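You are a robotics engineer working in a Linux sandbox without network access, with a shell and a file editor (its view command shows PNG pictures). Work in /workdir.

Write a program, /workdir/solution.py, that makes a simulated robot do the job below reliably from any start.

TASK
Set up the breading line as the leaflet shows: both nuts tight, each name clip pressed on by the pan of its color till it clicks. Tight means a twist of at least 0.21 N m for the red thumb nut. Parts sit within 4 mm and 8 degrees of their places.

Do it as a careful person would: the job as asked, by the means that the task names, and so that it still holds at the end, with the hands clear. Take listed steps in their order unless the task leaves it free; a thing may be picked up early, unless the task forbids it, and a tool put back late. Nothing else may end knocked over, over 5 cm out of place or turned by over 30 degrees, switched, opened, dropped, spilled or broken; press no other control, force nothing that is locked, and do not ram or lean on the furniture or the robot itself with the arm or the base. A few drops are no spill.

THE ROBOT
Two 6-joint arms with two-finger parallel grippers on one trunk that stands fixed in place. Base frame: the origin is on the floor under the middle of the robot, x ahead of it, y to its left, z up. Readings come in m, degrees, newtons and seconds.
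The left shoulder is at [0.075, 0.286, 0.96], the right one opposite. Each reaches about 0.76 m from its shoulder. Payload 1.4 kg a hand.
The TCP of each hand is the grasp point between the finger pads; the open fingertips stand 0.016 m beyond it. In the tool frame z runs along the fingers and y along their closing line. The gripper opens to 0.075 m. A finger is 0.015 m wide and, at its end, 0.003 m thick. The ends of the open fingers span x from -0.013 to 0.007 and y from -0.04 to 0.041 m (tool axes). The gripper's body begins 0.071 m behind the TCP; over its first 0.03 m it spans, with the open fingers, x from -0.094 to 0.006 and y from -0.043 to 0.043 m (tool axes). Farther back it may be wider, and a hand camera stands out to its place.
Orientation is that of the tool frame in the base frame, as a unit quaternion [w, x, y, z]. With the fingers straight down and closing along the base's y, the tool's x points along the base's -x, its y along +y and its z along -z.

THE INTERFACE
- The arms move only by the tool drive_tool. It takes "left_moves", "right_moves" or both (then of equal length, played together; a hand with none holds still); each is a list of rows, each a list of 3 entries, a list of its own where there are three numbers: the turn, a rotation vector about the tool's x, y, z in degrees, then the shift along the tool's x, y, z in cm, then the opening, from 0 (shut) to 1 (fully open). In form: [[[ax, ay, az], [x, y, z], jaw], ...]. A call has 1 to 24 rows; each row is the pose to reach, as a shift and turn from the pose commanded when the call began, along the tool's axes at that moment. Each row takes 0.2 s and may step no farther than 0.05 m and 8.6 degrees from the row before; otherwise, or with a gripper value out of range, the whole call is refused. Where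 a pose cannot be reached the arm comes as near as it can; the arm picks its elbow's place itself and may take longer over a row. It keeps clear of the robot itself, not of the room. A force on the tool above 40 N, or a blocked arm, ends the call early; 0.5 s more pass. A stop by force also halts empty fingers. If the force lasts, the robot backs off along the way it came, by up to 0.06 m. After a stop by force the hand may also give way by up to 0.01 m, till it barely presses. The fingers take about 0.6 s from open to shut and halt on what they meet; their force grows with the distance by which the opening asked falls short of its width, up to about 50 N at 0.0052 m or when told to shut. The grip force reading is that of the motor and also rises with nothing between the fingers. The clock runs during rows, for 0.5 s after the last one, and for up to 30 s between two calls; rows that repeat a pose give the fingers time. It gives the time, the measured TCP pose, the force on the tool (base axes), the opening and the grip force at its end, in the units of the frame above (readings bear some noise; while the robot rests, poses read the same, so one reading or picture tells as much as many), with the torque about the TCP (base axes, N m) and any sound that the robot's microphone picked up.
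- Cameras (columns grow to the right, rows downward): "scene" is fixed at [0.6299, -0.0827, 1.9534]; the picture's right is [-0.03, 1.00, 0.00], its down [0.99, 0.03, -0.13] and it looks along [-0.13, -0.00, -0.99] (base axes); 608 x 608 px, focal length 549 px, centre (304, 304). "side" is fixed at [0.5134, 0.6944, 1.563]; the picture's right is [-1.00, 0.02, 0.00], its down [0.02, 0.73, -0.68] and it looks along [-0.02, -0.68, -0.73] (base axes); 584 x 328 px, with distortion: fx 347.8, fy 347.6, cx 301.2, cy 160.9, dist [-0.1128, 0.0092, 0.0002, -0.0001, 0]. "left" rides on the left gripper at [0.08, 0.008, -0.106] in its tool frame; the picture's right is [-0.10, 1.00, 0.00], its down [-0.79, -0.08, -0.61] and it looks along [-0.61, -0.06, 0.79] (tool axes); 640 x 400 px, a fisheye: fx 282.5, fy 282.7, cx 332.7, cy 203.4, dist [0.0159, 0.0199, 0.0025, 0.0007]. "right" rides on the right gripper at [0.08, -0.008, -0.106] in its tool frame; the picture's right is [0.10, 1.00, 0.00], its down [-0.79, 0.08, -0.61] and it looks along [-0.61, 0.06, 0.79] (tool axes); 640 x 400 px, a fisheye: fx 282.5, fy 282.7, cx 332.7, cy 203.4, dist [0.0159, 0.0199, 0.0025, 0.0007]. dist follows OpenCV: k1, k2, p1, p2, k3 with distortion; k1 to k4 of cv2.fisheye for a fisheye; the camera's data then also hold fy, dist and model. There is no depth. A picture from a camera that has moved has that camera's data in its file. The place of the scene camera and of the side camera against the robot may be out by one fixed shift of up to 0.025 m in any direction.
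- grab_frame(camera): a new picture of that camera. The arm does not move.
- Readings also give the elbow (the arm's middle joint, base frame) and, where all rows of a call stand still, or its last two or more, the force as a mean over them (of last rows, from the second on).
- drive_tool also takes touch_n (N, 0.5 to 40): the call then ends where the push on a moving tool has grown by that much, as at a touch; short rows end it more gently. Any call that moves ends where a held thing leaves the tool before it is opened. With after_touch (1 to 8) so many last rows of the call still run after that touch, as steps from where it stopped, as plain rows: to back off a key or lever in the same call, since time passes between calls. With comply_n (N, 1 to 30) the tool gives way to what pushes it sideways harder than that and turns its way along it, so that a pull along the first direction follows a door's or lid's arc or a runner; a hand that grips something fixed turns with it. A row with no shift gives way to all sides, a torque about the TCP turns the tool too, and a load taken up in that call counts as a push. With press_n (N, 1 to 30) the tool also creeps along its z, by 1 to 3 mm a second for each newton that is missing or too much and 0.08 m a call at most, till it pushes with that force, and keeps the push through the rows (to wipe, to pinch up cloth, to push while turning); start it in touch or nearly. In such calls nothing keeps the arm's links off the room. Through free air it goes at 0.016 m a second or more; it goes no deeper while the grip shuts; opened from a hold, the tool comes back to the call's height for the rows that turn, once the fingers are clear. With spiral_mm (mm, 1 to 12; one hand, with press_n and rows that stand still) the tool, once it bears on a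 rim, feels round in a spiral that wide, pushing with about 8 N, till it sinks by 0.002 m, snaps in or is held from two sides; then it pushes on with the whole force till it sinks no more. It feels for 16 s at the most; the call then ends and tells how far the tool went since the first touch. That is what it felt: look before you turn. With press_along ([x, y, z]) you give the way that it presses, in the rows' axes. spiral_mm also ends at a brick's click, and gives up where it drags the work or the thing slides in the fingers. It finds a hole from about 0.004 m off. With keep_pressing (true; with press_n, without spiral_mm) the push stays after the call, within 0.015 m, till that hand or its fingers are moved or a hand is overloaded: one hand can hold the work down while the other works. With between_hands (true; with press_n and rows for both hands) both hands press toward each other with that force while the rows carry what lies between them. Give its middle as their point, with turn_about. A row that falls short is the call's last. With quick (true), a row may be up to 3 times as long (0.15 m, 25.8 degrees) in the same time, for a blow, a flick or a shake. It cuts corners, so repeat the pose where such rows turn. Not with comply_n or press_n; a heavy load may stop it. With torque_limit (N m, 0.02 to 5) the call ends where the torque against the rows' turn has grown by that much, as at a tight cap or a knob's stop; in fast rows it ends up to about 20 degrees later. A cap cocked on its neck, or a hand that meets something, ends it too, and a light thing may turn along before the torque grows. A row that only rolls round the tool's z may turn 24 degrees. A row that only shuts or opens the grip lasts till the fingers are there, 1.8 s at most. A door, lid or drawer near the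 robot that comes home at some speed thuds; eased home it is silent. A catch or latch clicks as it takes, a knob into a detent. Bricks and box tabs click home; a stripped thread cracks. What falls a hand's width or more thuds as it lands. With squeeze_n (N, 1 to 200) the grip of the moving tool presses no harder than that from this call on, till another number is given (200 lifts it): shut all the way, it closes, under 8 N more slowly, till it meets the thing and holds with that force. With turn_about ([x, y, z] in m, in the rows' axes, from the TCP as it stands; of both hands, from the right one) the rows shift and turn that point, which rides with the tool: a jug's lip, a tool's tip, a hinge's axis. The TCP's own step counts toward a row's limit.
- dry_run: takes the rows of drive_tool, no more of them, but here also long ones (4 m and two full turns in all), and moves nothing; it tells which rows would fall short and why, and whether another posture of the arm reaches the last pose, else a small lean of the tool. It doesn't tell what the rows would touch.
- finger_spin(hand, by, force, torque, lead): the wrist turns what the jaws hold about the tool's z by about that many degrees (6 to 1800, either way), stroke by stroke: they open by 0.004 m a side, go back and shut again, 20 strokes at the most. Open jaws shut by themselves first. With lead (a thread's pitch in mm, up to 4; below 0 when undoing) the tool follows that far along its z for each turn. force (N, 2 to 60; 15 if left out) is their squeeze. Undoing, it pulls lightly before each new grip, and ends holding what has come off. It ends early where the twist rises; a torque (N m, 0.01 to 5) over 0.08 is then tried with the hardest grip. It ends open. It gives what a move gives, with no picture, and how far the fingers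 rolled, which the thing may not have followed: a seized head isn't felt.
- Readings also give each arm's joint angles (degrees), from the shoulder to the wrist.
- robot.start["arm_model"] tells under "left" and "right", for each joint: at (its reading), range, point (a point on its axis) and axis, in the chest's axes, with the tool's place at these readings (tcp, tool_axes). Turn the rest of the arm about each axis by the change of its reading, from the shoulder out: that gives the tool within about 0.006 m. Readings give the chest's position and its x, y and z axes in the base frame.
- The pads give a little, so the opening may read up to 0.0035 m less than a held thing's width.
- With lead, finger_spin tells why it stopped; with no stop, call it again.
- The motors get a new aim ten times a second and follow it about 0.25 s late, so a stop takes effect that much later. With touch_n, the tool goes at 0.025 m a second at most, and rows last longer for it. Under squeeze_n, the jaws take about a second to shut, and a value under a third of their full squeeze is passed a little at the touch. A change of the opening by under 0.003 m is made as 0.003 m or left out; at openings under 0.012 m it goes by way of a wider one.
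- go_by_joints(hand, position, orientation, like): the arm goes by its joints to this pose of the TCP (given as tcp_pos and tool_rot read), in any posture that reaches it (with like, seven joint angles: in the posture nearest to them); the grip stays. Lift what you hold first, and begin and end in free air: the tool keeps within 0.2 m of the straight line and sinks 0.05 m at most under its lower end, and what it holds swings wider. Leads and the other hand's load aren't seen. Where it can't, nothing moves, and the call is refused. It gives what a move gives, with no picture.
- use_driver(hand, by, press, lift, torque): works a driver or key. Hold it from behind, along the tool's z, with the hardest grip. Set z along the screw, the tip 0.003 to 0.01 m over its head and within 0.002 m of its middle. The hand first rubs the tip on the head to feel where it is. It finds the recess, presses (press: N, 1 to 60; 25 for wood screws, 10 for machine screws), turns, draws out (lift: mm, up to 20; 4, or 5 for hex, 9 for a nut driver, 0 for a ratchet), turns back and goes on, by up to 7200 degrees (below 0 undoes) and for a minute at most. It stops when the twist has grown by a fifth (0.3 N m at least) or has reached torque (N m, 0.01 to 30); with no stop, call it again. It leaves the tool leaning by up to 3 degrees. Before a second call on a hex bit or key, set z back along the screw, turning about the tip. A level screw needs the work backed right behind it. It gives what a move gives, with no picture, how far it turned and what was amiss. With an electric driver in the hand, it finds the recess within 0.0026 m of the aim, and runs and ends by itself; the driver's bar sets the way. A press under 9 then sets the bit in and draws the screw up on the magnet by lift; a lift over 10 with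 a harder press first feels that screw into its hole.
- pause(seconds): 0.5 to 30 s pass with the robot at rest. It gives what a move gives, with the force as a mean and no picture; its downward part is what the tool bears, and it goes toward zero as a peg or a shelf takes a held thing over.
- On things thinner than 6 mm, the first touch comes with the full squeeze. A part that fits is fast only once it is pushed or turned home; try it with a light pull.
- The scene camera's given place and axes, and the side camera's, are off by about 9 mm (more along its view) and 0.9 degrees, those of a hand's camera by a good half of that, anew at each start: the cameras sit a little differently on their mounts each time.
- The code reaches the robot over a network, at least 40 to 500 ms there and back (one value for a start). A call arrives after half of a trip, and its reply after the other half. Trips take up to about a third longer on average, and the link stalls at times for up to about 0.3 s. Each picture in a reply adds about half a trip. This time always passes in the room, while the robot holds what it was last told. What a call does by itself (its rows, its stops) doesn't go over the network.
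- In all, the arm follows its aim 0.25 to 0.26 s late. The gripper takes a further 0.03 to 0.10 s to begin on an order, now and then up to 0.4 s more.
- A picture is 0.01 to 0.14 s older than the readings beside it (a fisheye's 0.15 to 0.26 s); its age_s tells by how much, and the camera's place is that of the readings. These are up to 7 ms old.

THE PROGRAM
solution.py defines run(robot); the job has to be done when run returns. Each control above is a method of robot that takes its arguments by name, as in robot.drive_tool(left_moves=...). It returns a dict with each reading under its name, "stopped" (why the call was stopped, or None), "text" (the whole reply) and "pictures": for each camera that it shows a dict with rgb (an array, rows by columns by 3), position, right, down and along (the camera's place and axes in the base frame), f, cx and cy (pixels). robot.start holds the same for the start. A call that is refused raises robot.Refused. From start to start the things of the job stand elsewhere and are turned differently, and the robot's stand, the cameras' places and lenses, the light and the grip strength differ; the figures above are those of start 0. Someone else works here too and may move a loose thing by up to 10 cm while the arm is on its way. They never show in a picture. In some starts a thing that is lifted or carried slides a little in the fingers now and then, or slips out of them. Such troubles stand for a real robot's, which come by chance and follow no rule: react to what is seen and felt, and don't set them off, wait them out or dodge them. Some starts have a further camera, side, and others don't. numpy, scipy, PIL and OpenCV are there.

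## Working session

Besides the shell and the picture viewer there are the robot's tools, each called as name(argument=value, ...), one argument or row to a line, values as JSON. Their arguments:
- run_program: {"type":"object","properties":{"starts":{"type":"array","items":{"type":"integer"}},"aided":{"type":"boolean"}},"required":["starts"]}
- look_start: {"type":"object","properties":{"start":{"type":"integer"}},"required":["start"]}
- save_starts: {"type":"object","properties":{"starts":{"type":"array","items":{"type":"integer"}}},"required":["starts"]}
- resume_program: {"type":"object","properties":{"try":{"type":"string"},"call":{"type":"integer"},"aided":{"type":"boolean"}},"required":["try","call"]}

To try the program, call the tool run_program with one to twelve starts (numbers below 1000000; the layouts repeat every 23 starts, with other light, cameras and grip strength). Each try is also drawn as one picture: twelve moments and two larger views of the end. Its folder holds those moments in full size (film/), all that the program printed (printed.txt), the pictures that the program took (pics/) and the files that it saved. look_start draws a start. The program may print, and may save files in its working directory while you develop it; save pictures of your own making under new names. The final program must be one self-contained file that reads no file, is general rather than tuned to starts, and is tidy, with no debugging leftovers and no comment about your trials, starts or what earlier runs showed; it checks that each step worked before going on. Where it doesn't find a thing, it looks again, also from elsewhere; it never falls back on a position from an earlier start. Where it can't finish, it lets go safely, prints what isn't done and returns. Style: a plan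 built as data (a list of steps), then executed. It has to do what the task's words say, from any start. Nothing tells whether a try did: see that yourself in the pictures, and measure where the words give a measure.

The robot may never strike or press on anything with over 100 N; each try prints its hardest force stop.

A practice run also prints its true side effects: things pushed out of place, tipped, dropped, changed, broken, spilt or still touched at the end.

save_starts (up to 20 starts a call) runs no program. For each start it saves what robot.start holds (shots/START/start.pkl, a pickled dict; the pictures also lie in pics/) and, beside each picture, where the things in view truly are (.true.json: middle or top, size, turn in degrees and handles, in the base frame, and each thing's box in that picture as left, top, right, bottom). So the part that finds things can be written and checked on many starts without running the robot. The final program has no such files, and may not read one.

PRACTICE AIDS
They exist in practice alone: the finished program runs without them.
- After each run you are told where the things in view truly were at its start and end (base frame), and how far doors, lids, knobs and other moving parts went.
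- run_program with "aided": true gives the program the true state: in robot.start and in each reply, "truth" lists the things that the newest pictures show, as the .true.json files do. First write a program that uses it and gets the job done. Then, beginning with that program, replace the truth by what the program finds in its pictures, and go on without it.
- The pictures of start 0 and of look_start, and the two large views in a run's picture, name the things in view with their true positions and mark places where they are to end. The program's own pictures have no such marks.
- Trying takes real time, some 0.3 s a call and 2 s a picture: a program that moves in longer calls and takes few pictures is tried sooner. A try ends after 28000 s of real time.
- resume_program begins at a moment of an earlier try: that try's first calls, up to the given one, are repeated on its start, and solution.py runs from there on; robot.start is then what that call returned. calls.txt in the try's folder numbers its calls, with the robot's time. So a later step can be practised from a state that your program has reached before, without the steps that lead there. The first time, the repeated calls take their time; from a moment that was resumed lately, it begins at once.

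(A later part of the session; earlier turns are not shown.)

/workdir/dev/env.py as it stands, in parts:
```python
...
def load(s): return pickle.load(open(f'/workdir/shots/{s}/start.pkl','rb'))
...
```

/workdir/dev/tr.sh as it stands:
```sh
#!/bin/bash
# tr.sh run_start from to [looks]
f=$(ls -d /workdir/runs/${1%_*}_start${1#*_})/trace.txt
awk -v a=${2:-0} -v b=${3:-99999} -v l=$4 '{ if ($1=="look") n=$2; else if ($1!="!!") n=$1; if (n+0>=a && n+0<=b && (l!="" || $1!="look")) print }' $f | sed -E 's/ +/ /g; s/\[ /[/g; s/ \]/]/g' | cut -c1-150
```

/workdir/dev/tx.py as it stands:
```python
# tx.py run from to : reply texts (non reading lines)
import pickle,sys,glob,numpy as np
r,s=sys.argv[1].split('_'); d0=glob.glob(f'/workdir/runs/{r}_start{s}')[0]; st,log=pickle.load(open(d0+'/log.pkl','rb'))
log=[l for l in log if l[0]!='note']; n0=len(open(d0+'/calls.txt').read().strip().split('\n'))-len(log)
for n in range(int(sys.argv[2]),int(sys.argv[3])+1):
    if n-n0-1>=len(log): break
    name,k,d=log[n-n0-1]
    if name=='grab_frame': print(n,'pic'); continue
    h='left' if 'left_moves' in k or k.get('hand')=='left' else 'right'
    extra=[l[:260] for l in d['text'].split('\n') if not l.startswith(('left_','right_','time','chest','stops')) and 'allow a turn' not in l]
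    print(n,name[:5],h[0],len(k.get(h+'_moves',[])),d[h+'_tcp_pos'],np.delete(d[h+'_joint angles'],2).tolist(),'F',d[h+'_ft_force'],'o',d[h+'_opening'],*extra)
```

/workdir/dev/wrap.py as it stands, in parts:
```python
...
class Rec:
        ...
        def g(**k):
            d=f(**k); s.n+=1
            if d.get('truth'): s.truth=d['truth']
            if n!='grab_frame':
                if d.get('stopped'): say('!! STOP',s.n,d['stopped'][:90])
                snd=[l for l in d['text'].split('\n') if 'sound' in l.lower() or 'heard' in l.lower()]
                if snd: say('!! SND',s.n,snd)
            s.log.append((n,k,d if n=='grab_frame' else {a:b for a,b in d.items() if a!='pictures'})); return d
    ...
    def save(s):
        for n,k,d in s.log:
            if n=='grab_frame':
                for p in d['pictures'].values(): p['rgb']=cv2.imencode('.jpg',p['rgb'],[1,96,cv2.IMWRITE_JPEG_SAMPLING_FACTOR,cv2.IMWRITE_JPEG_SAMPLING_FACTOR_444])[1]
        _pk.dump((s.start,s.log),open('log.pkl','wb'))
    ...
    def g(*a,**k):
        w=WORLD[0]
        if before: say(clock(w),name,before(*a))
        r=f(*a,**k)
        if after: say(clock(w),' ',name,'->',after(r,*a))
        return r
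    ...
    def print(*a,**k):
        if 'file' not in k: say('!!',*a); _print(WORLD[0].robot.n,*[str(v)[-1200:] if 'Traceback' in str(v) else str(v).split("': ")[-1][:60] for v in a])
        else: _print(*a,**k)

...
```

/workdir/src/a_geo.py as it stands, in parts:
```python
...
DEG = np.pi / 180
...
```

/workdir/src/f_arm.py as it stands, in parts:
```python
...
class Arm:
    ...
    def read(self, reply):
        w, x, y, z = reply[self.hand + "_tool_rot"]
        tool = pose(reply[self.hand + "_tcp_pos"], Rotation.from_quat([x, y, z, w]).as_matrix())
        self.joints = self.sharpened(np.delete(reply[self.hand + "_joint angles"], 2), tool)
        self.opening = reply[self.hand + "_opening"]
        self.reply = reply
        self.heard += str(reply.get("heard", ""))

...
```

```bash
cd /workdir && dev/tr.sh 039_95 826 1060 | sed -E 's/miss \[[^]]*\]//' | cut -c1-125
```

```text
 829 1592s stroke left T [0.04, 0.06, 0.06] F [-11.3, 4.3, 1.5] o27.0  TRUE(-110 99 z71 yaw-58 tilt0)
 833 1606s stroke left T [-0.02, -0.02, 0.05] F [-8.0, 3.0, 1.4] o26.7  TRUE(-110 99 z71 yaw-112 tilt0)
 837 1619s stroke left T [-0.03, 0.2, 0.06] F [-10.2, 3.3, 1.6] o26.7  TRUE(-110 99 z71 yaw-166 tilt0)
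 841 1633s stroke left T [0.07, 0.05, 0.1] F [-9.5, 3.0, 1.1] o26.7  TRUE(-110 99 z71 yaw139 tilt0)
 845 1647s stroke left T [-0.01, 0.04, 0.05] F [-6.8, 1.7, 1.1] o27.0  TRUE(-110 99 z70 yaw86 tilt0)
 849 1660s stroke left T [0.03, 0.01, 0.08] F [-9.6, 2.8, 1.0] o27.0  TRUE(-110 99 z70 yaw34 tilt0)
 853 1674s stroke left T [-0.04, -0.02, 0.07] F [-10.2, 3.1, 0.0] o26.7  TRUE(-110 99 z70 yaw-22 tilt0)
 857 1688s stroke left T [0.01, 0.07, 0.08] F [-7.9, 1.2, 0.9] o26.4  TRUE(-110 99 z70 yaw-75 tilt0)
 860 1692s screw_down -> nut 1 (-109.7 97.8 z69.8 yaw-0.0 tilt0.1) 0.66/56 TRUE(-110 99 z70 yaw-75 tilt0)
 860 1692s screw_down nut 1
 867 1713s stroke left T [0.05, 0.09, 0.08] F [-9.5, 2.7, 0.9] o26.7  TRUE(-110 99 z70 yaw-130 tilt0)
 871 1726s stroke left T [-0.07, -0.1, 0.1] F [-3.9, -0.6, 1.9] o27.0  TRUE(-110 99 z69 yaw177 tilt0)
 875 1740s stroke left T [0.03, 0.12, 0.1] F [-9.5, 2.6, 0.8] o27.0  TRUE(-110 99 z69 yaw124 tilt0)
 879 1754s stroke left T [0.08, 0.3, 0.06] F [-10.4, 2.4, 1.4] o26.7  TRUE(-110 99 z69 yaw72 tilt0)
 883 1767s stroke left T [-0.03, -0.26, 0.11] F [-0.8, 1.1, 2.1] o26.7  TRUE(-110 99 z69 yaw17 tilt0)
 887 1781s stroke left T [0.04, -0.04, 0.12] F [-3.4, 1.0, 1.0] o27.0  TRUE(-110 99 z69 yaw-37 tilt0)
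 891 1794s stroke left T [0.02, -0.01, 0.06] F [-4.9, 1.1, 0.8] o27.0  TRUE(-110 99 z68 yaw-91 tilt0)
 895 1808s stroke left T [0.0, -0.01, 0.1] F [-2.7, 1.2, 2.0] o27.0  TRUE(-110 99 z68 yaw-145 tilt0)
 899 1822s stroke left T [-0.11, 0.17, 0.07] F [-9.7, 2.4, 0.1] o26.7  TRUE(-110 99 z68 yaw163 tilt0)
 902 1826s screw_down -> nut 1 (-109.8 97.8 z68.3 yaw-0.0 tilt0.1) 0.66/57 TRUE(-110 99 z68 yaw163 tilt0)
 902 1826s screw_down nut 1
 909 1847s stroke left T [-0.05, -0.17, 0.08] F [-10.5, 2.9, 0.1] o26.7  TRUE(-110 99 z68 yaw108 tilt0)
 913 1860s stroke left T [-0.03, -0.05, 0.08] F [-10.8, 3.1, -0.4] o27.0  TRUE(-110 99 z68 yaw56 tilt0)
 917 1874s stroke left T [0.06, -0.01, 0.07] F [-7.0, 1.8, -0.2] o27.0  TRUE(-110 99 z68 yaw2 tilt0)
 921 1888s stroke left T [0.01, -0.06, 0.05] F [-10.0, 2.0, 0.4] o26.7  TRUE(-110 99 z67 yaw-51 tilt0)
 925 1901s stroke left T [0.04, 0.21, 0.1] F [-10.4, 2.9, 0.1] o26.4  TRUE(-110 99 z67 yaw-104 tilt0)
 929 1915s stroke left T [0.04, 0.17, 0.03] F [-4.4, 0.8, 1.3] o26.7  TRUE(-110 99 z67 yaw-157 tilt0)
 933 1928s stroke left T [-0.01, -0.01, 0.06] F [-10.4, 3.3, -0.6] o27.0  TRUE(-110 99 z67 yaw151 tilt0)
 937 1942s stroke left T [0.02, -0.08, 0.03] F [-11.7, 2.3, 1.0] o26.7  TRUE(-110 99 z67 yaw97 tilt0)
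 941 1955s stroke left T [0.0, 0.13, 0.03] F [-6.1, 1.4, 0.6] o26.7  TRUE(-110 99 z66 yaw44 tilt0)
 944 1960s screw_down -> nut 1 (-109.9 97.9 z66.7 yaw-0.0 tilt0.1) 0.69/57 TRUE(-110 99 z66 yaw44 tilt0)
 944 1960s screw_down nut 1
 951 1980s stroke left T [-0.02, -0.26, 0.1] F [-3.9, 0.5, 0.5] o26.7  TRUE(-110 99 z66 yaw-11 tilt0)
 955 1994s stroke left T [0.01, -0.13, 0.12] F [-11.1, 2.9, 0.2] o27.0  TRUE(-110 99 z66 yaw-65 tilt0)
 959 2008s stroke left T [0.09, 0.12, 0.1] F [-10.1, 3.5, 0.0] o27.0  TRUE(-110 99 z66 yaw-119 tilt0)
 963 2021s stroke left T [-0.02, -0.04, 0.06] F [-8.0, 2.1, -0.3] o26.7  TRUE(-110 99 z66 yaw-172 tilt0)
 967 2035s stroke left T [0.02, 0.0, 0.1] F [-7.2, 0.9, 0.2] o26.7  TRUE(-110 99 z66 yaw133 tilt0)
 971 2048s stroke left T [0.03, -0.12, 0.07] F [-10.6, 2.8, 0.5] o26.7  TRUE(-110 99 z65 yaw78 tilt0)
 975 2062s stroke left T [0.02, -0.07, 0.05] F [-10.7, 3.0, 0.1] o26.7  TRUE(-110 99 z65 yaw24 tilt0)
 979 2075s stroke left T [-0.04, -0.09, 0.1] F [-10.4, 4.0, -0.4] o27.0  TRUE(-110 99 z65 yaw-30 tilt0)
 983 2088s stroke left T [-0.02, -0.05, 0.11] F [-2.9, -0.4, 0.9] o27.0  TRUE(-110 99 z65 yaw-84 tilt0)
 986 2092s screw_down -> nut 1 (-109.9 97.9 z65.0 yaw-0.0 tilt0.1) 0.70/57 TRUE(-110 99 z65 yaw-86 tilt0)
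 986 2092s screw_down nut 1
 993 2113s stroke left T [0.03, -0.15, 0.07] F [-9.5, 3.2, 0.0] o26.4  TRUE(-110 99 z65 yaw-139 tilt0)
 997 2126s stroke left T [0.06, 0.07, 0.07] F [-4.8, 1.0, 0.5] o26.0  TRUE(-110 99 z64 yaw165 tilt0)
1001 2139s stroke left T [0.08, -0.03, 0.09] F [-5.6, 0.3, 0.5] o26.7  TRUE(-110 99 z64 yaw111 tilt0)
1005 2152s stroke left T [-0.05, -0.13, 0.06] F [-11.0, 3.6, 0.1] o27.0  TRUE(-110 99 z64 yaw58 tilt0)
1009 2165s stroke left T [0.49, -0.42, 0.99] F [-11.3, 0.4, -0.5] o27.0  TRUE(-110 99 z64 yaw9 tilt0)
1013 2178s stroke left T [0.54, -0.34, 1.2] F [-11.9, 0.4, 0.2] o26.7  TRUE(-110 99 z64 yaw-35 tilt0)
1017 2192s stroke left T [0.33, -0.47, 1.3] F [-11.7, 1.9, -0.2] o26.7  TRUE(-110 99 z64 yaw-36 tilt0)
1020 2196s screw_down -> nut 1 (-109.8 97.8 z64.2 yaw-0.0 tilt0.0) 0.67/56 TRUE(-110 99 z64 yaw-36 tilt0)
1020 2196s screw_down nut 2
!! Trouble in 'tighten the thumb nuts': the fingers did not close on the nut 2
1041 2255s recover 
!! SND 1046 ['heard: thud, thud, thud']
1047 2274s recover -> 0.87 0.86 0.87 0.78 0.76 0.84 0.82 0.70 0.80 0.85 0.80
1047 2274s screw_down nut 2
!! Trouble in 'tighten the thumb nuts': the nut 2 is not where it was expected
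1050 2289s recover 
1056 2305s recover -> 0.87 0.86 0.87 0.79 0.76 0.84 0.83 0.70 0.80 0.85 0.80
1056 2305s screw_down nut 2
!! Trouble in 'tighten the thumb nuts': the nut 2 is not where it was expected
1059 2319s recover 
```

```bash
cd /workdir && export OMP_NUM_THREADS=1 OPENBLAS_NUM_THREADS=1; python dev/t_track.py 039_95 "nut 2" 1015 1050 0.5 | cut -c1-170; python dev/tx.py 039_95 1030 1047 | cut -c1-200 | head -40; grep -h stroke runs/036_start0/trace.txt runs/03[0-5]*/trace.txt 2>/dev/null | awk '{gsub(/[\[\],]/,""); if ($8>0.2) print $1,$4,$6,$7,$8,$13}' | head -20 | tr '\n' ';'
```

```text
1020 l est [112.0, 98.0, 79.0] yaw 90 tilt 1 true [110.0, 99.0, 79.0] yaw -84 tilt 0 0.62/14 sd [0.4, 0.7, 0.2] str [-0.5, 0.3, -1.0] 
1025 r est [110.0, 97.0, 79.0] yaw -0 tilt 0 true [110.0, 99.0, 79.0] yaw -84 tilt 0 0.76/55 sd [0.1, 0.3, 0.3] str [-0.5, 0.1, -0.9] 
1050 r est [111.0, 109.0, 75.0] yaw -1 tilt 3 true [-110.0, 99.0, 72.0] yaw -36 tilt 0 0.24/58 sd [0.3, 1.4, 0.9] str [-0.5, -0.0, -1.0] 
1030 drive r 7 [0.5553, -0.2002, 0.8521] [3.7, 59.3, 46.9, 74.3, 51.9, -94.9] F [-1.3, 0.0, -0.2] o 0.0357
1031 pic
1032 drive r 11 [0.5595, -0.1995, 0.8475] [3.7, 59.3, 47.9, 72.0, 51.8, -94.3] F [6.8, -1.2, 7.0] o 0.036
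1033 drive r 10 [0.5594, -0.1997, 0.8471] [3.6, 59.6, 47.4, 72.4, 51.7, -94.3] F [3.4, -1.4, 6.4] o 0.036
1034 drive r 10 [0.5595, -0.1993, 0.8469] [3.4, 60.2, 46.7, 73.2, 51.0, -94.9] F [-2.2, -0.7, 6.2] o 0.036
1035 drive r 10 [0.5591, -0.1995, 0.8468] [3.2, 59.0, 49.1, 71.3, 50.4, -95.0] F [-7.2, -1.4, 6.8] o 0.036
1036 drive r 10 [0.5593, -0.1997, 0.8465] [3.2, 59.4, 48.3, 71.9, 50.5, -95.0] F [-4.1, -1.1, 8.1] o 0.036
1037 drive r 10 [0.5594, -0.1997, 0.8461] [3.3, 59.8, 47.6, 72.4, 50.7, -94.9] F [6.6, -2.4, 10.7] o 0.0357
1038 drive r 10 [0.5595, -0.1993, 0.8458] [3.6, 60.2, 46.7, 73.1, 51.5, -94.9] F [0.0, -1.4, 9.8] o 0.036
1039 drive r 10 [0.5591, -0.1993, 0.8462] [3.6, 58.8, 49.3, 71.1, 51.5, -94.9] F [-3.3, -1.8, 9.3] o 0.036
1040 drive r 10 [0.5589, -0.1994, 0.846] [3.6, 58.8, 49.3, 71.1, 51.5, -94.9] F [-7.9, -0.7, 7.0] o 0.036
1041 drive r 2 [0.5551, -0.1996, 0.8427] [3.7, 59.1, 49.4, 71.8, 52.0, -94.8] F [1.0, -0.2, 7.5] o 0.0
1042 drive r 4 [0.5552, -0.2001, 0.8449] [3.7, 58.9, 49.3, 71.9, 51.9, -94.8] F [6.7, -2.0, 2.3] o 0.0
1043 drive r 2 [0.5545, -0.2, 0.8468] [3.6, 58.6, 49.4, 72.1, 51.7, -94.7] F [6.6, -0.5, 2.8] o 0.0028
1044 drive r 10 [0.5539, -0.201, 0.8761] [3.6, 58.5, 43.0, 78.9, 52.0, -94.7] F [5.8, 0.1, 1.1] o 0.0028
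1045 drive r 24 [0.2851, -0.5641, 1.0296] [-51.7, 17.3, 72.2, 80.3, 78.7, -26.9] F [3.5, -4.6, 2.4] o 0.0028
1046 drive r 14 [0.1325, -0.5659, 1.0633] [-75.2, -0.5, 85.1, 80.4, 89.3, 0.0] F [0.2, -0.5, 0.4] o 0.0081 heard: thud, thud, thud
1047 pic
```

```bash
cd /workdir && ls runs/039_start95/fit | awk -F. '$1>1018 && $1<1052' | tr '\n' ' '; cat dev/fv.py | head -20; dev/tr.sh 039_95 1020 1046 l | cut -c1-110
```

```text
1020.jpg 1025.jpg 1031.jpg 1050.jpg # fv.py ncols scale [crop x0,y0,x1,y1|-] run:n run:n ...
import sys,glob,cv2,numpy as np
nc,sc,crop=int(sys.argv[1]),float(sys.argv[2]),sys.argv[3]; ims=[]
for a in sys.argv[4:]:
    if ':' in a: run,a=a.split(':'); r,s=run.split('_') if '_' in run else (run,'')
    d=glob.glob(f'/workdir/runs/{r}_start{s or "*"}')[0]; a=max(n for n in (int(f[-8:-4]) for f in glob.glob(d+'/fit/*.jpg')) if n<=int(a)); im=cv2.imread(f'{d}/fit/{a:04d}.jpg')
    if crop!='-': x0,y0,x1,y1=map(int,crop.split(',')); im=im[y0:y1,x0:x1]
    im=cv2.resize(im,None,fx=sc,fy=sc,interpolation=cv2.INTER_AREA); cv2.putText(im,f'{s}:{a}',(4,16),0,.55,(0,255,255),2); ims.append(im)
while len(ims)%nc: ims.append(ims[0]*0)
cv2.imwrite('/workdir/v/a.png',np.vstack([np.hstack(ims[i:i+nc]) for i in range(0,len(ims),nc)]))
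 look 1020 [-0.3 1.3 -0.3 0.2 -0. 0.] frame 0.58/543 nut 1 0.67/56
1020 2196s screw_down -> nut 1 (-109.8 97.8 z64.2 yaw-0.0 tilt0.0) 0.67/56 TRUE(-110 99 z64 yaw-36 tilt0)
1020 2196s screw_down nut 2
 look 1025 [1.2 -5.5 0.8 0.3 -0.7 -0.4] frame 0.60/566 nut 2 0.76/55
 look 1031 [1.8 -3.3 0.6 0.2 -0.5 -0.2] frame 0.62/557 nut 2 0.72/59
!! Trouble in 'tighten the thumb nuts': the fingers did not close on the nut 2
1041 2255s recover 
!! SND 1046 ['heard: thud, thud, thud']
```

```bash
cd /workdir && python dev/fv.py 2 0.6 - 039_95:1025 1031; export OMP_NUM_THREADS=1 OPENBLAS_NUM_THREADS=1; python dev/tx.py 039_95 1021 1030 | cut -c1-200
```

```text
1021 drive l 24 [0.3737, 0.5391, 1.0243] [-39.6, 21.2, 68.8, 72.4, 79.1, -21.3] F [3.8, 3.9, 2.9] o 0.0366
1022 drive l 15 [0.1315, 0.5661, 1.0646] [-74.8, -1.2, 85.5, 79.9, 90.2, 0.2] F [-1.2, -1.6, -1.1] o 0.0366
1023 drive r 24 [0.4843, -0.4308, 0.9493] [-22.2, 40.0, 57.3, 78.0, 63.3, -66.0] F [-6.5, 4.8, -2.8] o 0.0357
1024 drive r 14 [0.5582, -0.2047, 0.8697] [3.1, 58.6, 44.3, 76.8, 51.8, -95.3] F [-2.7, 0.2, -0.7] o 0.0357
1025 pic
1026 drive r 11 [0.5533, -0.1998, 0.8502] [3.7, 59.3, 47.2, 74.4, 52.0, -94.8] F [-6.9, -0.1, -0.5] o 0.0357
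1027 drive r 7 [0.5569, -0.1995, 0.8541] [3.7, 59.3, 46.4, 74.4, 52.0, -94.8] F [4.8, -0.4, 0.1] o 0.0357
1028 drive r 7 [0.5512, -0.2002, 0.848] [3.7, 59.3, 47.8, 74.4, 51.9, -94.8] F [-5.2, -0.3, -1.7] o 0.0357
1029 drive r 8 [0.5571, -0.2003, 0.8542] [3.6, 59.3, 46.4, 74.3, 51.9, -94.9] F [1.6, -0.2, -0.3] o 0.0357
1030 drive r 7 [0.5553, -0.2002, 0.8521] [3.7, 59.3, 46.9, 74.3, 51.9, -94.9] F [-1.3, 0.0, -0.2] o 0.0357
```

View /workdir/v/a.png

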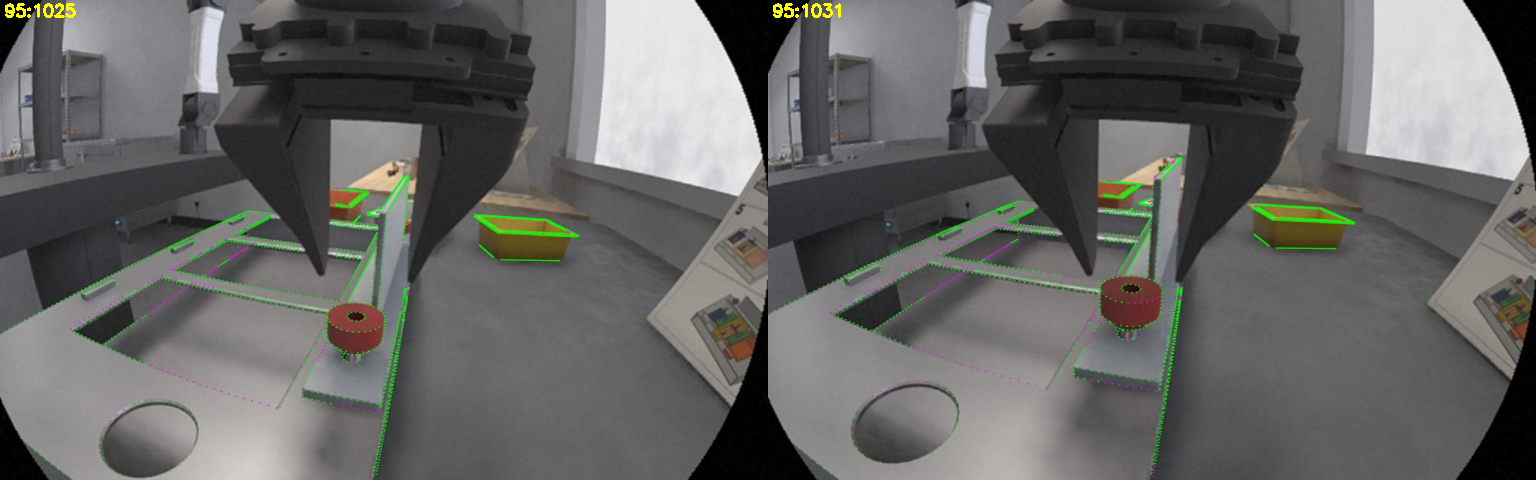

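```bash
cd /workdir && cat > dev/t_fric.py <<'EOF'
import sys
exec(open('/workdir/dev/offline.py').read())
np.set_printoptions(precision=2,suppress=True,linewidth=200)
rows=[]
for ri,d in enumerate(sorted(glob.glob('/workdir/runs/03[789]_*'))):
    st,log=pickle.load(open(d+'/log.pkl','rb')); last=None; drives=0
    for name,k,r in log:
        if name=='drive_tool': last=(k,r)
        if name=='note' and k[0]=='follow' and last:
            _,h,n,q,want,end,b,w,_=k; F=last[1][h+'_ft_force']; jaw=last[0].get(h+'_moves',[[0,0,0]])[-1][2]
            rows.append((int(d.split('start')[1])*2+(h=='left'),n,jaw==0,F[2],*q,*want,*end,*b,*w))
np.save('/tmp/follows.npy',np.array(rows,float)); print(len(rows))
EOF
export OMP_NUM_THREADS=1 OPENBLAS_NUM_THREADS=1; python dev/t_fric.py; cat > dev/t_fric2.py <<'EOF'
exec(open('/workdir/dev/offline.py').read())
np.set_printoptions(precision=2,suppress=True,linewidth=200)
R=np.load('/tmp/follows.npy'); g=R[:,0]; q,want,end,b,w=(R[:,4+6*i:10+6*i] for i in range(5))
up=np.sin(end[:,1]*DEG); fo=np.sin((end[:,1]+end[:,2]-14)*DEG)
for j in range(6):
    d=want[:,j]-q[:,j]; mv=end[:,j]-q[:,j]; s=np.sign(d); lead=b[:,j]+s*w[:,j]+want[:,j]-end[:,j]
    gentle=np.abs(want-q).max(1)<8
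    m=(np.abs(d)>0.3)&(mv*s>0.15)&(np.abs(R[:,3])<9)
    print('joint',j,'n',m.sum(),'present miss sd gentle %.2f brisk %.2f'%((want-end)[m&gentle,j].std(),(want-end)[m&~gentle,j].std()),'stuck %.2f'%np.mean((mv*s<0.15)[(np.abs(d)>0.3)&gentle]))
    G=(g[:,None]==np.unique(g)).astype(float); base=np.c_[G,G*s[:,None]]
    feats={'none':np.zeros((len(g),0)),'posture':np.c_[up,fo,up*s,fo*s],'+brisk':np.c_[up,fo,up*s,fo*s,s*~gentle],'+size':np.c_[up,fo,up*s,fo*s,s*~gentle,s*np.minimum(np.abs(d),2),R[:,2]]}
    for n,f in feats.items():
        X=np.c_[base,f][m]; c=np.linalg.lstsq(X,lead[m],rcond=None)[0]; e=lead[m]-X@c; k=G.shape[1]
        print('   ',n,'sd %.2f gentle %.2f'%(e.std(),e[gentle[m]].std()),'bias %.2f±%.2f band %.2f±%.2f'%(c[:k].mean(),c[:k].std(),c[k:2*k].mean(),c[k:2*k].std()),c[2*k:])
EOF
python dev/t_fric2.py
```

```text
4962
joint 0 n 1878 present miss sd gentle 0.15 brisk 0.51 stuck 0.05
    none sd 0.38 gentle 0.20 bias -0.04±0.08 band 0.57±0.13 []
    posture sd 0.37 gentle 0.20 bias -0.06±0.08 band 0.20±0.13 [-0.02  0.03  0.08  0.36]
    +brisk sd 0.37 gentle 0.19 bias -0.03±0.07 band 0.45±0.12 [-0.02  0.   -0.06  0.3  -0.18]
    +size sd 0.37 gentle 0.19 bias -0.04±0.07 band 0.36±0.12 [ 0.01  0.02 -0.05  0.32 -0.32  0.1  -0.03]
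joint 1 n 3303 present miss sd gentle 0.33 brisk 0.68 stuck 0.07
    none sd 0.54 gentle 0.50 bias -0.22±0.18 band 1.69±0.15 []
    posture sd 0.48 gentle 0.47 bias -0.14±0.17 band 0.93±0.10 [-0.05 -0.15  1.15  0.09]
    +brisk sd 0.48 gentle 0.47 bias -0.17±0.17 band 0.94±0.09 [-0.05 -0.13  1.12  0.11 -0.03]
    +size sd 0.48 gentle 0.46 bias -0.19±0.17 band 0.83±0.10 [-0.01 -0.09  1.09  0.19 -0.07  0.04 -0.08]
joint 2 n 3310 present miss sd gentle 0.48 brisk 0.54 stuck 0.05
    none sd 0.58 gentle 0.59 bias -0.14±0.20 band 0.82±0.10 []
    posture sd 0.58 gentle 0.59 bias 0.10±0.20 band 0.82±0.09 [ 0.07 -0.31 -0.27  0.17]
    +brisk sd 0.58 gentle 0.59 bias 0.05±0.20 band 0.81±0.09 [ 0.07 -0.25 -0.24  0.14  0.04]
    +size sd 0.58 gentle 0.59 bias 0.02±0.20 band 0.82±0.09 [ 0.07 -0.22 -0.23  0.07  0.03  0.03 -0.01]
joint 3 n 3561 present miss sd gentle 0.61 brisk 0.79 stuck 0.08
    none sd 1.08 gentle 1.06 bias -0.15±0.24 band 0.74±0.46 []
    posture sd 1.07 gentle 1.06 bias 0.34±0.23 band 1.68±0.44 [-0.08 -0.47 -0.14 -0.93]
    +brisk sd 1.07 gentle 1.06 bias 0.47±0.23 band 1.66±0.44 [-0.05 -0.63  0.03 -1.09  0.2 ]
    +size sd 1.05 gentle 1.04 bias 0.39±0.20 band 1.69±0.44 [ 0.17 -0.48  0.16 -1.28  0.22  0.04 -0.45]
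joint 4 n 2197 present miss sd gentle 0.32 brisk 0.60 stuck 0.14
    none sd 0.61 gentle 0.62 bias -0.01±0.17 band 0.82±0.14 []
    posture sd 0.60 gentle 0.61 bias 0.16±0.17 band 1.26±0.14 [ 0.01 -0.19  0.1  -0.53]
    +brisk sd 0.60 gentle 0.61 bias 0.16±0.17 band 1.26±0.14 [ 0.   -0.19  0.09 -0.53 -0.01]
    +size sd 0.60 gentle 0.61 bias 0.16±0.16 band 1.13±0.13 [-0.02 -0.19  0.11 -0.55 -0.26  0.21  0.05]
joint 5 n 2174 present miss sd gentle 0.21 brisk 0.28 stuck 0.07
    none sd 0.26 gentle 0.24 bias -0.04±0.07 band 0.72±0.12 []
    posture sd 0.26 gentle 0.24 bias 0.03±0.06 band 0.77±0.11 [-0.08 -0.03  0.07 -0.1 ]
    +brisk sd 0.26 gentle 0.24 bias 0.11±0.06 band 0.92±0.11 [-0.09 -0.1  -0.03 -0.12 -0.14]
    +size sd 0.25 gentle 0.24 bias 0.09±0.06 band 0.84±0.11 [-0.06 -0.08 -0.02 -0.11 -0.26  0.1  -0.05]
```

```bash
cd /workdir && cat > dev/t_fric2.py <<'EOF'
exec(open('/workdir/dev/offline.py').read())
np.set_printoptions(precision=2,suppress=True,linewidth=200)
R=np.load('/tmp/follows.npy'); g=R[:,0]; q,want,end,b,w=(R[:,4+6*i:10+6*i] for i in range(5))
up=np.sin(end[:,1]*DEG); fo=np.sin((end[:,1]+end[:,2]-14)*DEG); mad=lambda e:1.48*np.median(np.abs(e))
ok=(np.abs(want-end).max(1)<2.2)&(np.abs(R[:,3])<7)
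print(np.percentile(end[:,1],[5,25,50,75,95]),np.percentile(fo,[5,50,95]))
for j in range(6):
    d=want[:,j]-q[:,j]; mv=end[:,j]-q[:,j]; s=np.sign(d); lead=b[:,j]+s*w[:,j]+want[:,j]-end[:,j]
    gentle=np.abs(want-q).max(1)<8; small=np.abs(d)<1
    m=(np.abs(d)>0.3)&(mv*s>0.15)&ok
    print('joint',j,'n',m.sum(),'present miss gentle %.2f brisk %.2f'%(mad((want-end)[m&gentle,j]),mad((want-end)[m&~gentle,j])))
    G=(g[:,None]==np.unique(g)).astype(float); base=np.c_[G,G*s[:,None]]
    feats={'none':np.zeros((len(g),0)),'up':np.c_[up,up*s],'all':np.c_[up,fo,up*s,fo*s,s*~gentle,s*small,R[:,2]]}
    for n,f in feats.items():
        X=np.c_[base,f][m]; wt=np.ones(m.sum())
        for _ in range(8): c=np.linalg.lstsq(X*wt[:,None],lead[m]*wt,rcond=None)[0]; e=lead[m]-X@c; wt=1/np.sqrt(1+(e/0.3)**2)
        k=G.shape[1]; print('   ',n,'gentle %.2f brisk %.2f'%(mad(e[gentle[m]]),mad(e[~gentle[m]])),'bias %.2f±%.2f band %.2f±%.2f'%(c[:k].mean(),c[:k].std(),c[k:2*k].mean(),c[k:2*k].std()),c[2*k:])
EOF
export OMP_NUM_THREADS=1 OPENBLAS_NUM_THREADS=1; python dev/t_fric2.py
```

```text
[13.25 40.97 47.2  55.47 67.33] [0.75 0.97 1.  ]
joint 0 n 1840 present miss gentle 0.15 brisk 0.14
    none gentle 0.16 brisk 0.15 bias -0.02±0.04 band 0.56±0.09 []
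    up gentle 0.16 brisk 0.15 bias -0.01±0.04 band 0.52±0.09 [-0.04  0.09]
    all gentle 0.17 brisk 0.13 bias 0.07±0.04 band 0.48±0.08 [-0.05 -0.06 -0.07  0.28 -0.2  -0.03 -0.01]
joint 1 n 3242 present miss gentle 0.27 brisk 0.47
    none gentle 0.34 brisk 0.44 bias -0.30±0.18 band 1.71±0.17 []
    up gentle 0.29 brisk 0.27 bias -0.22±0.16 band 0.96±0.12 [-0.17  1.18]
    all gentle 0.28 brisk 0.27 bias -0.07±0.15 band 0.71±0.11 [-0.11 -0.16  1.09  0.36 -0.07 -0.03 -0.08]
joint 2 n 3233 present miss gentle 0.36 brisk 0.38
    none gentle 0.39 brisk 0.38 bias -0.13±0.18 band 0.81±0.09 []
    up gentle 0.38 brisk 0.35 bias -0.13±0.18 band 0.99±0.08 [-0.02 -0.31]
    all gentle 0.37 brisk 0.36 bias 0.01±0.18 band 0.92±0.08 [ 0.05 -0.17 -0.28  0.04  0.05 -0.04 -0.08]
joint 3 n 3484 present miss gentle 0.40 brisk 0.33
    none gentle 0.48 brisk 0.30 bias -0.12±0.19 band 0.67±0.14 []
    up gentle 0.48 brisk 0.29 bias -0.09±0.18 band 0.78±0.13 [-0.09 -0.2 ]
    all gentle 0.47 brisk 0.31 bias 0.41±0.15 band 1.18±0.12 [ 0.04 -0.55 -0.12 -0.51  0.07  0.04 -0.23]
joint 4 n 2142 present miss gentle 0.25 brisk 0.23
    none gentle 0.32 brisk 0.19 bias -0.01±0.07 band 0.80±0.10 []
    up gentle 0.32 brisk 0.19 bias 0.00±0.06 band 0.75±0.10 [-0.03  0.1 ]
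    all gentle 0.32 brisk 0.19 bias 0.17±0.06 band 0.94±0.10 [-0.03 -0.19  0.08 -0.1  -0.11 -0.09  0.02]
joint 5 n 2133 present miss gentle 0.19 brisk 0.19
    none gentle 0.18 brisk 0.17 bias -0.02±0.07 band 0.71±0.09 []
    up gentle 0.18 brisk 0.16 bias 0.03±0.06 band 0.69±0.09 [-0.08  0.04]
    all gentle 0.17 brisk 0.16 bias 0.15±0.06 band 0.78±0.09 [-0.06 -0.13 -0.03  0.01 -0.1  -0.   -0.04]
```

```bash
cd /workdir && grep -H "STOP\|SND" runs/0*/trace.txt | grep -v snap | sed 's/runs\///; s/\/trace.txt:!!//' | cut -c1-140 | tail -32
```

```text
029_start0   STOP 208 stopped in row 16 (left hand): the force on the tool passed its limit at 41 N (the readings are from after the stop); 
029_start10   STOP 404 stopped in row 24 (right hand): the arm was blocked; the commanded pose is now the measured one
029_start10   STOP 411 stopped in row 9 (right hand): the arm was blocked (hand on something outside); the commanded pose is now the measure
029_start10   STOP 445 stopped in row 18 (right hand): the arm was blocked; the commanded pose is now the measured one
029_start10   STOP 447 stopped in row 24 (right hand): the arm was blocked; the commanded pose is now the measured one
029_start10   STOP 496 stopped in row 12 (right hand): the force on the tool passed its limit at 40 N (the readings are from after the stop)
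029_start10   STOP 584 stopped in row 18 (right hand): the force on the tool passed its limit at 40 N (the readings are from after the stop)
029_start10   STOP 624 stopped in row 22 (right hand): the arm was blocked (hand on something outside); the commanded pose is now the measur
029_start17   STOP 320 stopped in row 21 (left hand): the held thing left the tool; the commanded pose is now the measured one
029_start17   STOP 352 stopped in row 4 (left hand): the force on the tool passed its limit at 40 N (the readings are from after the stop); 
029_start17   STOP 375 stopped in row 20 (left hand): the force on the tool passed its limit at 43 N (the readings are from after the stop);
029_start17   STOP 384 stopped in row 3 (left hand): the force on the tool passed its limit at 40 N (the readings are from after the stop); 
029_start17   SND 426 ['heard: thud']
029_start17   SND 428 ['heard: thud']
029_start22   STOP 377 stopped in row 12 (left hand): the force on the tool passed its limit at 41 N (the readings are from after the stop);
035_start7 STOP 209 stopped in row 7 (left hand): the held thing left the tool; the commanded pose is now the 
037_start33 STOP 162 stopped in row 9 (right hand): the force on the tool passed its limit at 40 N (the reading
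038_start102 STOP 622 stopped in row 6 (right hand): the arm was blocked; the commanded pose is now the measured
038_start104 STOP 1485 stopped in row 8 (right hand): the held thing left the tool; the commanded pose is now the
039_start95 SND 1046 ['heard: thud, thud, thud']
```

```bash
cd /workdir && sed -E 's/ +/ /g' runs/029_start17/trace.txt | grep -v look | grep -B4 -A4 "STOP 320" | cut -c1-130; echo; dev/tr.sh 035_7 190 250 | cut -c1-130; echo; dev/tr.sh 038_104 1440 1520 | cut -c1-130;  export OMP_NUM_THREADS=1; python dev/tx.py 035_7 205 209 | cut -c1-150;  python dev/tx.py 029_17 316 320 | cut -c1-150; python dev/tx.py 038_104 1481 1485 | cut -c1-150
```

```text
 300 690s let_go white pan (-105.1 -2.1 z24.1 yaw0.4 tilt0.6) 0.65/225 TRUE(-104 -4 z23 yaw0 tilt0)
 304 694s let_go -> white pan (-103.9 -1.9 z11.0 yaw0.0 tilt0.1) 0.73/219 TRUE(-105 -2 z11 yaw0 tilt0)
 304 694s move orange pan left p35 h2 t0 cost 1.4 seat
 319 723s pick -> open 8.3 off [-0.2 -0. 4.2 0.3 -4.6 -0.3] 0.73/231
!! STOP 320 stopped in row 21 (left hand): the held thing left the tool; the commanded pose is now the measured one
!! pans: the left arm was stopped: stopped in row 21 (left hand): the held thing left the tool; the commanded pose is now the meas
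 321 730s recover 
 328 742s recover -> 0.88 0.18 0.56 0.75 0.76 0.84 0.83 0.89 0.88 0.73 0.85 0.95 0.77
!! NOT DONE pans

 193 492s carry_over -> white pan (-106.5 0.4 z60.9 yaw179.8 tilt0.7) 0.72/228 TRUE(-107 -0 z61 yaw-180 tilt0)
 195 496s feel_in -> True legs 0 white pan (-103.6 2.3 z24.9 yaw179.9 tilt0.6) 0.73/228 TRUE(-104 1 z24 yaw-180 tilt1)
 195 496s let_go white pan (-103.6 2.3 z24.9 yaw179.9 tilt0.6) 0.73/228 TRUE(-104 1 z24 yaw-180 tilt1)
 199 503s let_go -> white pan (-104.0 0.3 z10.3 yaw-180.0 tilt0.4) 0.65/248 TRUE(-105 -1 z11 yaw-180 tilt0)
 199 503s move orange pan left p35 h13 t0 cost 2.5 seat
 208 524s pick -> open 8.4 off [-1.2 0.2 -1. -5.3 0.4 0.1] 0.75/246
!! STOP 209 stopped in row 7 (left hand): the held thing left the tool; the commanded pose is now the 
!! pans: the left arm was stopped: stopped in row 7 (left hand): the held thing left the tool; the commanded pose is now the measu
 210 530s recover 
 216 543s recover -> 0.86 0.81 0.83 0.76 0.82 0.77 0.77 0.81 0.86 0.84
 216 543s move orange pan left p35 h13 t0 cost 2.5 seat
 227 573s pick -> open 8.4 off [0.1 0. -0.8 -5.3 0.6 0.1] 0.73/246
 235 592s carry_over -> orange pan (104.9 -0.3 z60.6 yaw179.8 tilt0.3) 0.77/248 TRUE(105 0 z63 yaw1 tilt0)
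 239 600s feel_in -> True legs 1 orange pan (103.8 -3.6 z20.2 yaw-179.9 tilt0.9) 0.76/249 TRUE(103 -2 z23 yaw1 tilt1)
 239 600s let_go orange pan (103.8 -3.6 z20.2 yaw-179.9 tilt0.9) 0.76/249 TRUE(103 -2 z23 yaw1 tilt1)
 243 606s let_go -> orange pan (106.8 -0.8 z7.1 yaw-179.6 tilt0.3) 0.82/152 TRUE(105 0 z11 yaw1 tilt0)
 243 606s move yellow pan left p50 h9 t0 cost 9.2 seat

1456 2614s pick -> open 3.1 off [-0.1 0.7 -1.3 0.2 0.2 0.1] 0.63/243
1460 2622s close_in -> draining grid (455.7 153.4 z8.2 yaw178.9 tilt0.0) 0.65/243 TRUE(454 154 z11 yaw-1 tilt1)
1461 2624s let_go draining grid (455.7 153.4 z8.2 yaw178.9 tilt0.0) 0.65/243 TRUE(450 155 z0 yaw-1 tilt0)
1465 2630s let_go -> draining grid (452.0 153.7 z-2.7 yaw179.6 tilt0.0) 0.63/337 TRUE(450 155 z0 yaw-1 tilt0)
1465 2630s move draining grid right p20 h2 t0 cost 3.0 seat
1484 2668s pick -> open 3.1 off [0. -0.4 -0.2 0.7 0.2 0.1] 0.64/283
!! STOP 1485 stopped in row 8 (right hand): the held thing left the tool; the commanded pose is now the
!! Trouble in 'lay the grids in their pans': the right arm was stopped: stopped in row 8 (right hand): the held thing left the too
1486 2674s recover 
1491 2684s recover -> 0.78 0.81 0.81 0.93 0.86 0.83 0.66
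1491 2684s move draining grid right p35 h0 t0 cost 3.9 seat
1505 2717s pick -> open 3.1 off [0. 0.2 -1. 0.1 -0. 0.2] 0.63/454
1512 2735s close_in -> draining grid (-1.2 0.3 z67.0 yaw-179.8 tilt0.0) 0.58/454 TRUE(-4 11 z62 yaw0 tilt1)
1520 2748s feel_in -> False legs 3 draining grid (2.6 -9.7 z52.3 yaw-179.8 tilt0.0) 0.58/452 TRUE(-1 6 z49 yaw0 tilt2)
205 pic
206 drive l 2 [0.4073, 0.222, 0.7947] [15.3, 16.5, 139.2, -11.6, 96.5, 3.5] F [0.7, -0.5, 1.5] o 0.0096
207 drive l 10 [0.4071, 0.2225, 0.8131] [15.4, 12.7, 138.3, -7.3, 96.8, 3.5] F [0.1, 0.8, 0.0] o 0.0084
208 pic
209 drive l 24 [0.4098, 0.2131, 0.8873] [16.2, 3.1, 127.8, 14.1, 95.0, 0.5] F [-0.1, 0.9, 0.6] o 0.0 stopped in row 7 (left hand): the held thing left
316 pic
317 drive l 2 [0.3294, 0.4376, 0.7934] [-16.8, 20.1, 128.4, 29.6, 123.1, 89.8] F [1.2, 0.4, 1.7] o 0.0087
318 drive l 10 [0.3282, 0.437, 0.8094] [-16.8, 17.4, 127.2, 33.7, 123.1, 89.6] F [0.8, -0.7, -1.4] o 0.0083
319 pic
320 drive l 24 [0.5797, 0.24, 0.8837] [6.8, 40.3, 74.4, 36.3, 98.9, 32.6] F [0.0, -0.2, 0.3] o 0.0 stopped in row 21 (left hand): the held thing left 
1481 drive r 7 [0.5316, -0.5447, 0.7814] [-28.2, 60.6, 58.6, 42.3, 81.4, -23.7] F [-1.9, 2.1, -2.2] o 0.016
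1482 drive r 2 [0.5318, -0.5447, 0.7816] [-28.2, 60.6, 58.6, 42.3, 81.4, -23.7] F [-3.4, 0.7, -0.7] o 0.0031
1483 drive r 10 [0.5308, -0.5438, 0.7943] [-28.2, 60.0, 56.6, 45.6, 81.4, -23.7] F [5.1, -1.9, -0.3] o 0.0031
1484 pic
1485 drive r 24 [0.522, -0.5378, 0.9036] [-28.0, 60.5, 30.2, 74.2, 81.5, -23.6] F [1.5, -1.7, 0.5] o 0.0 stopped in row 8 (right hand): the held thing
```

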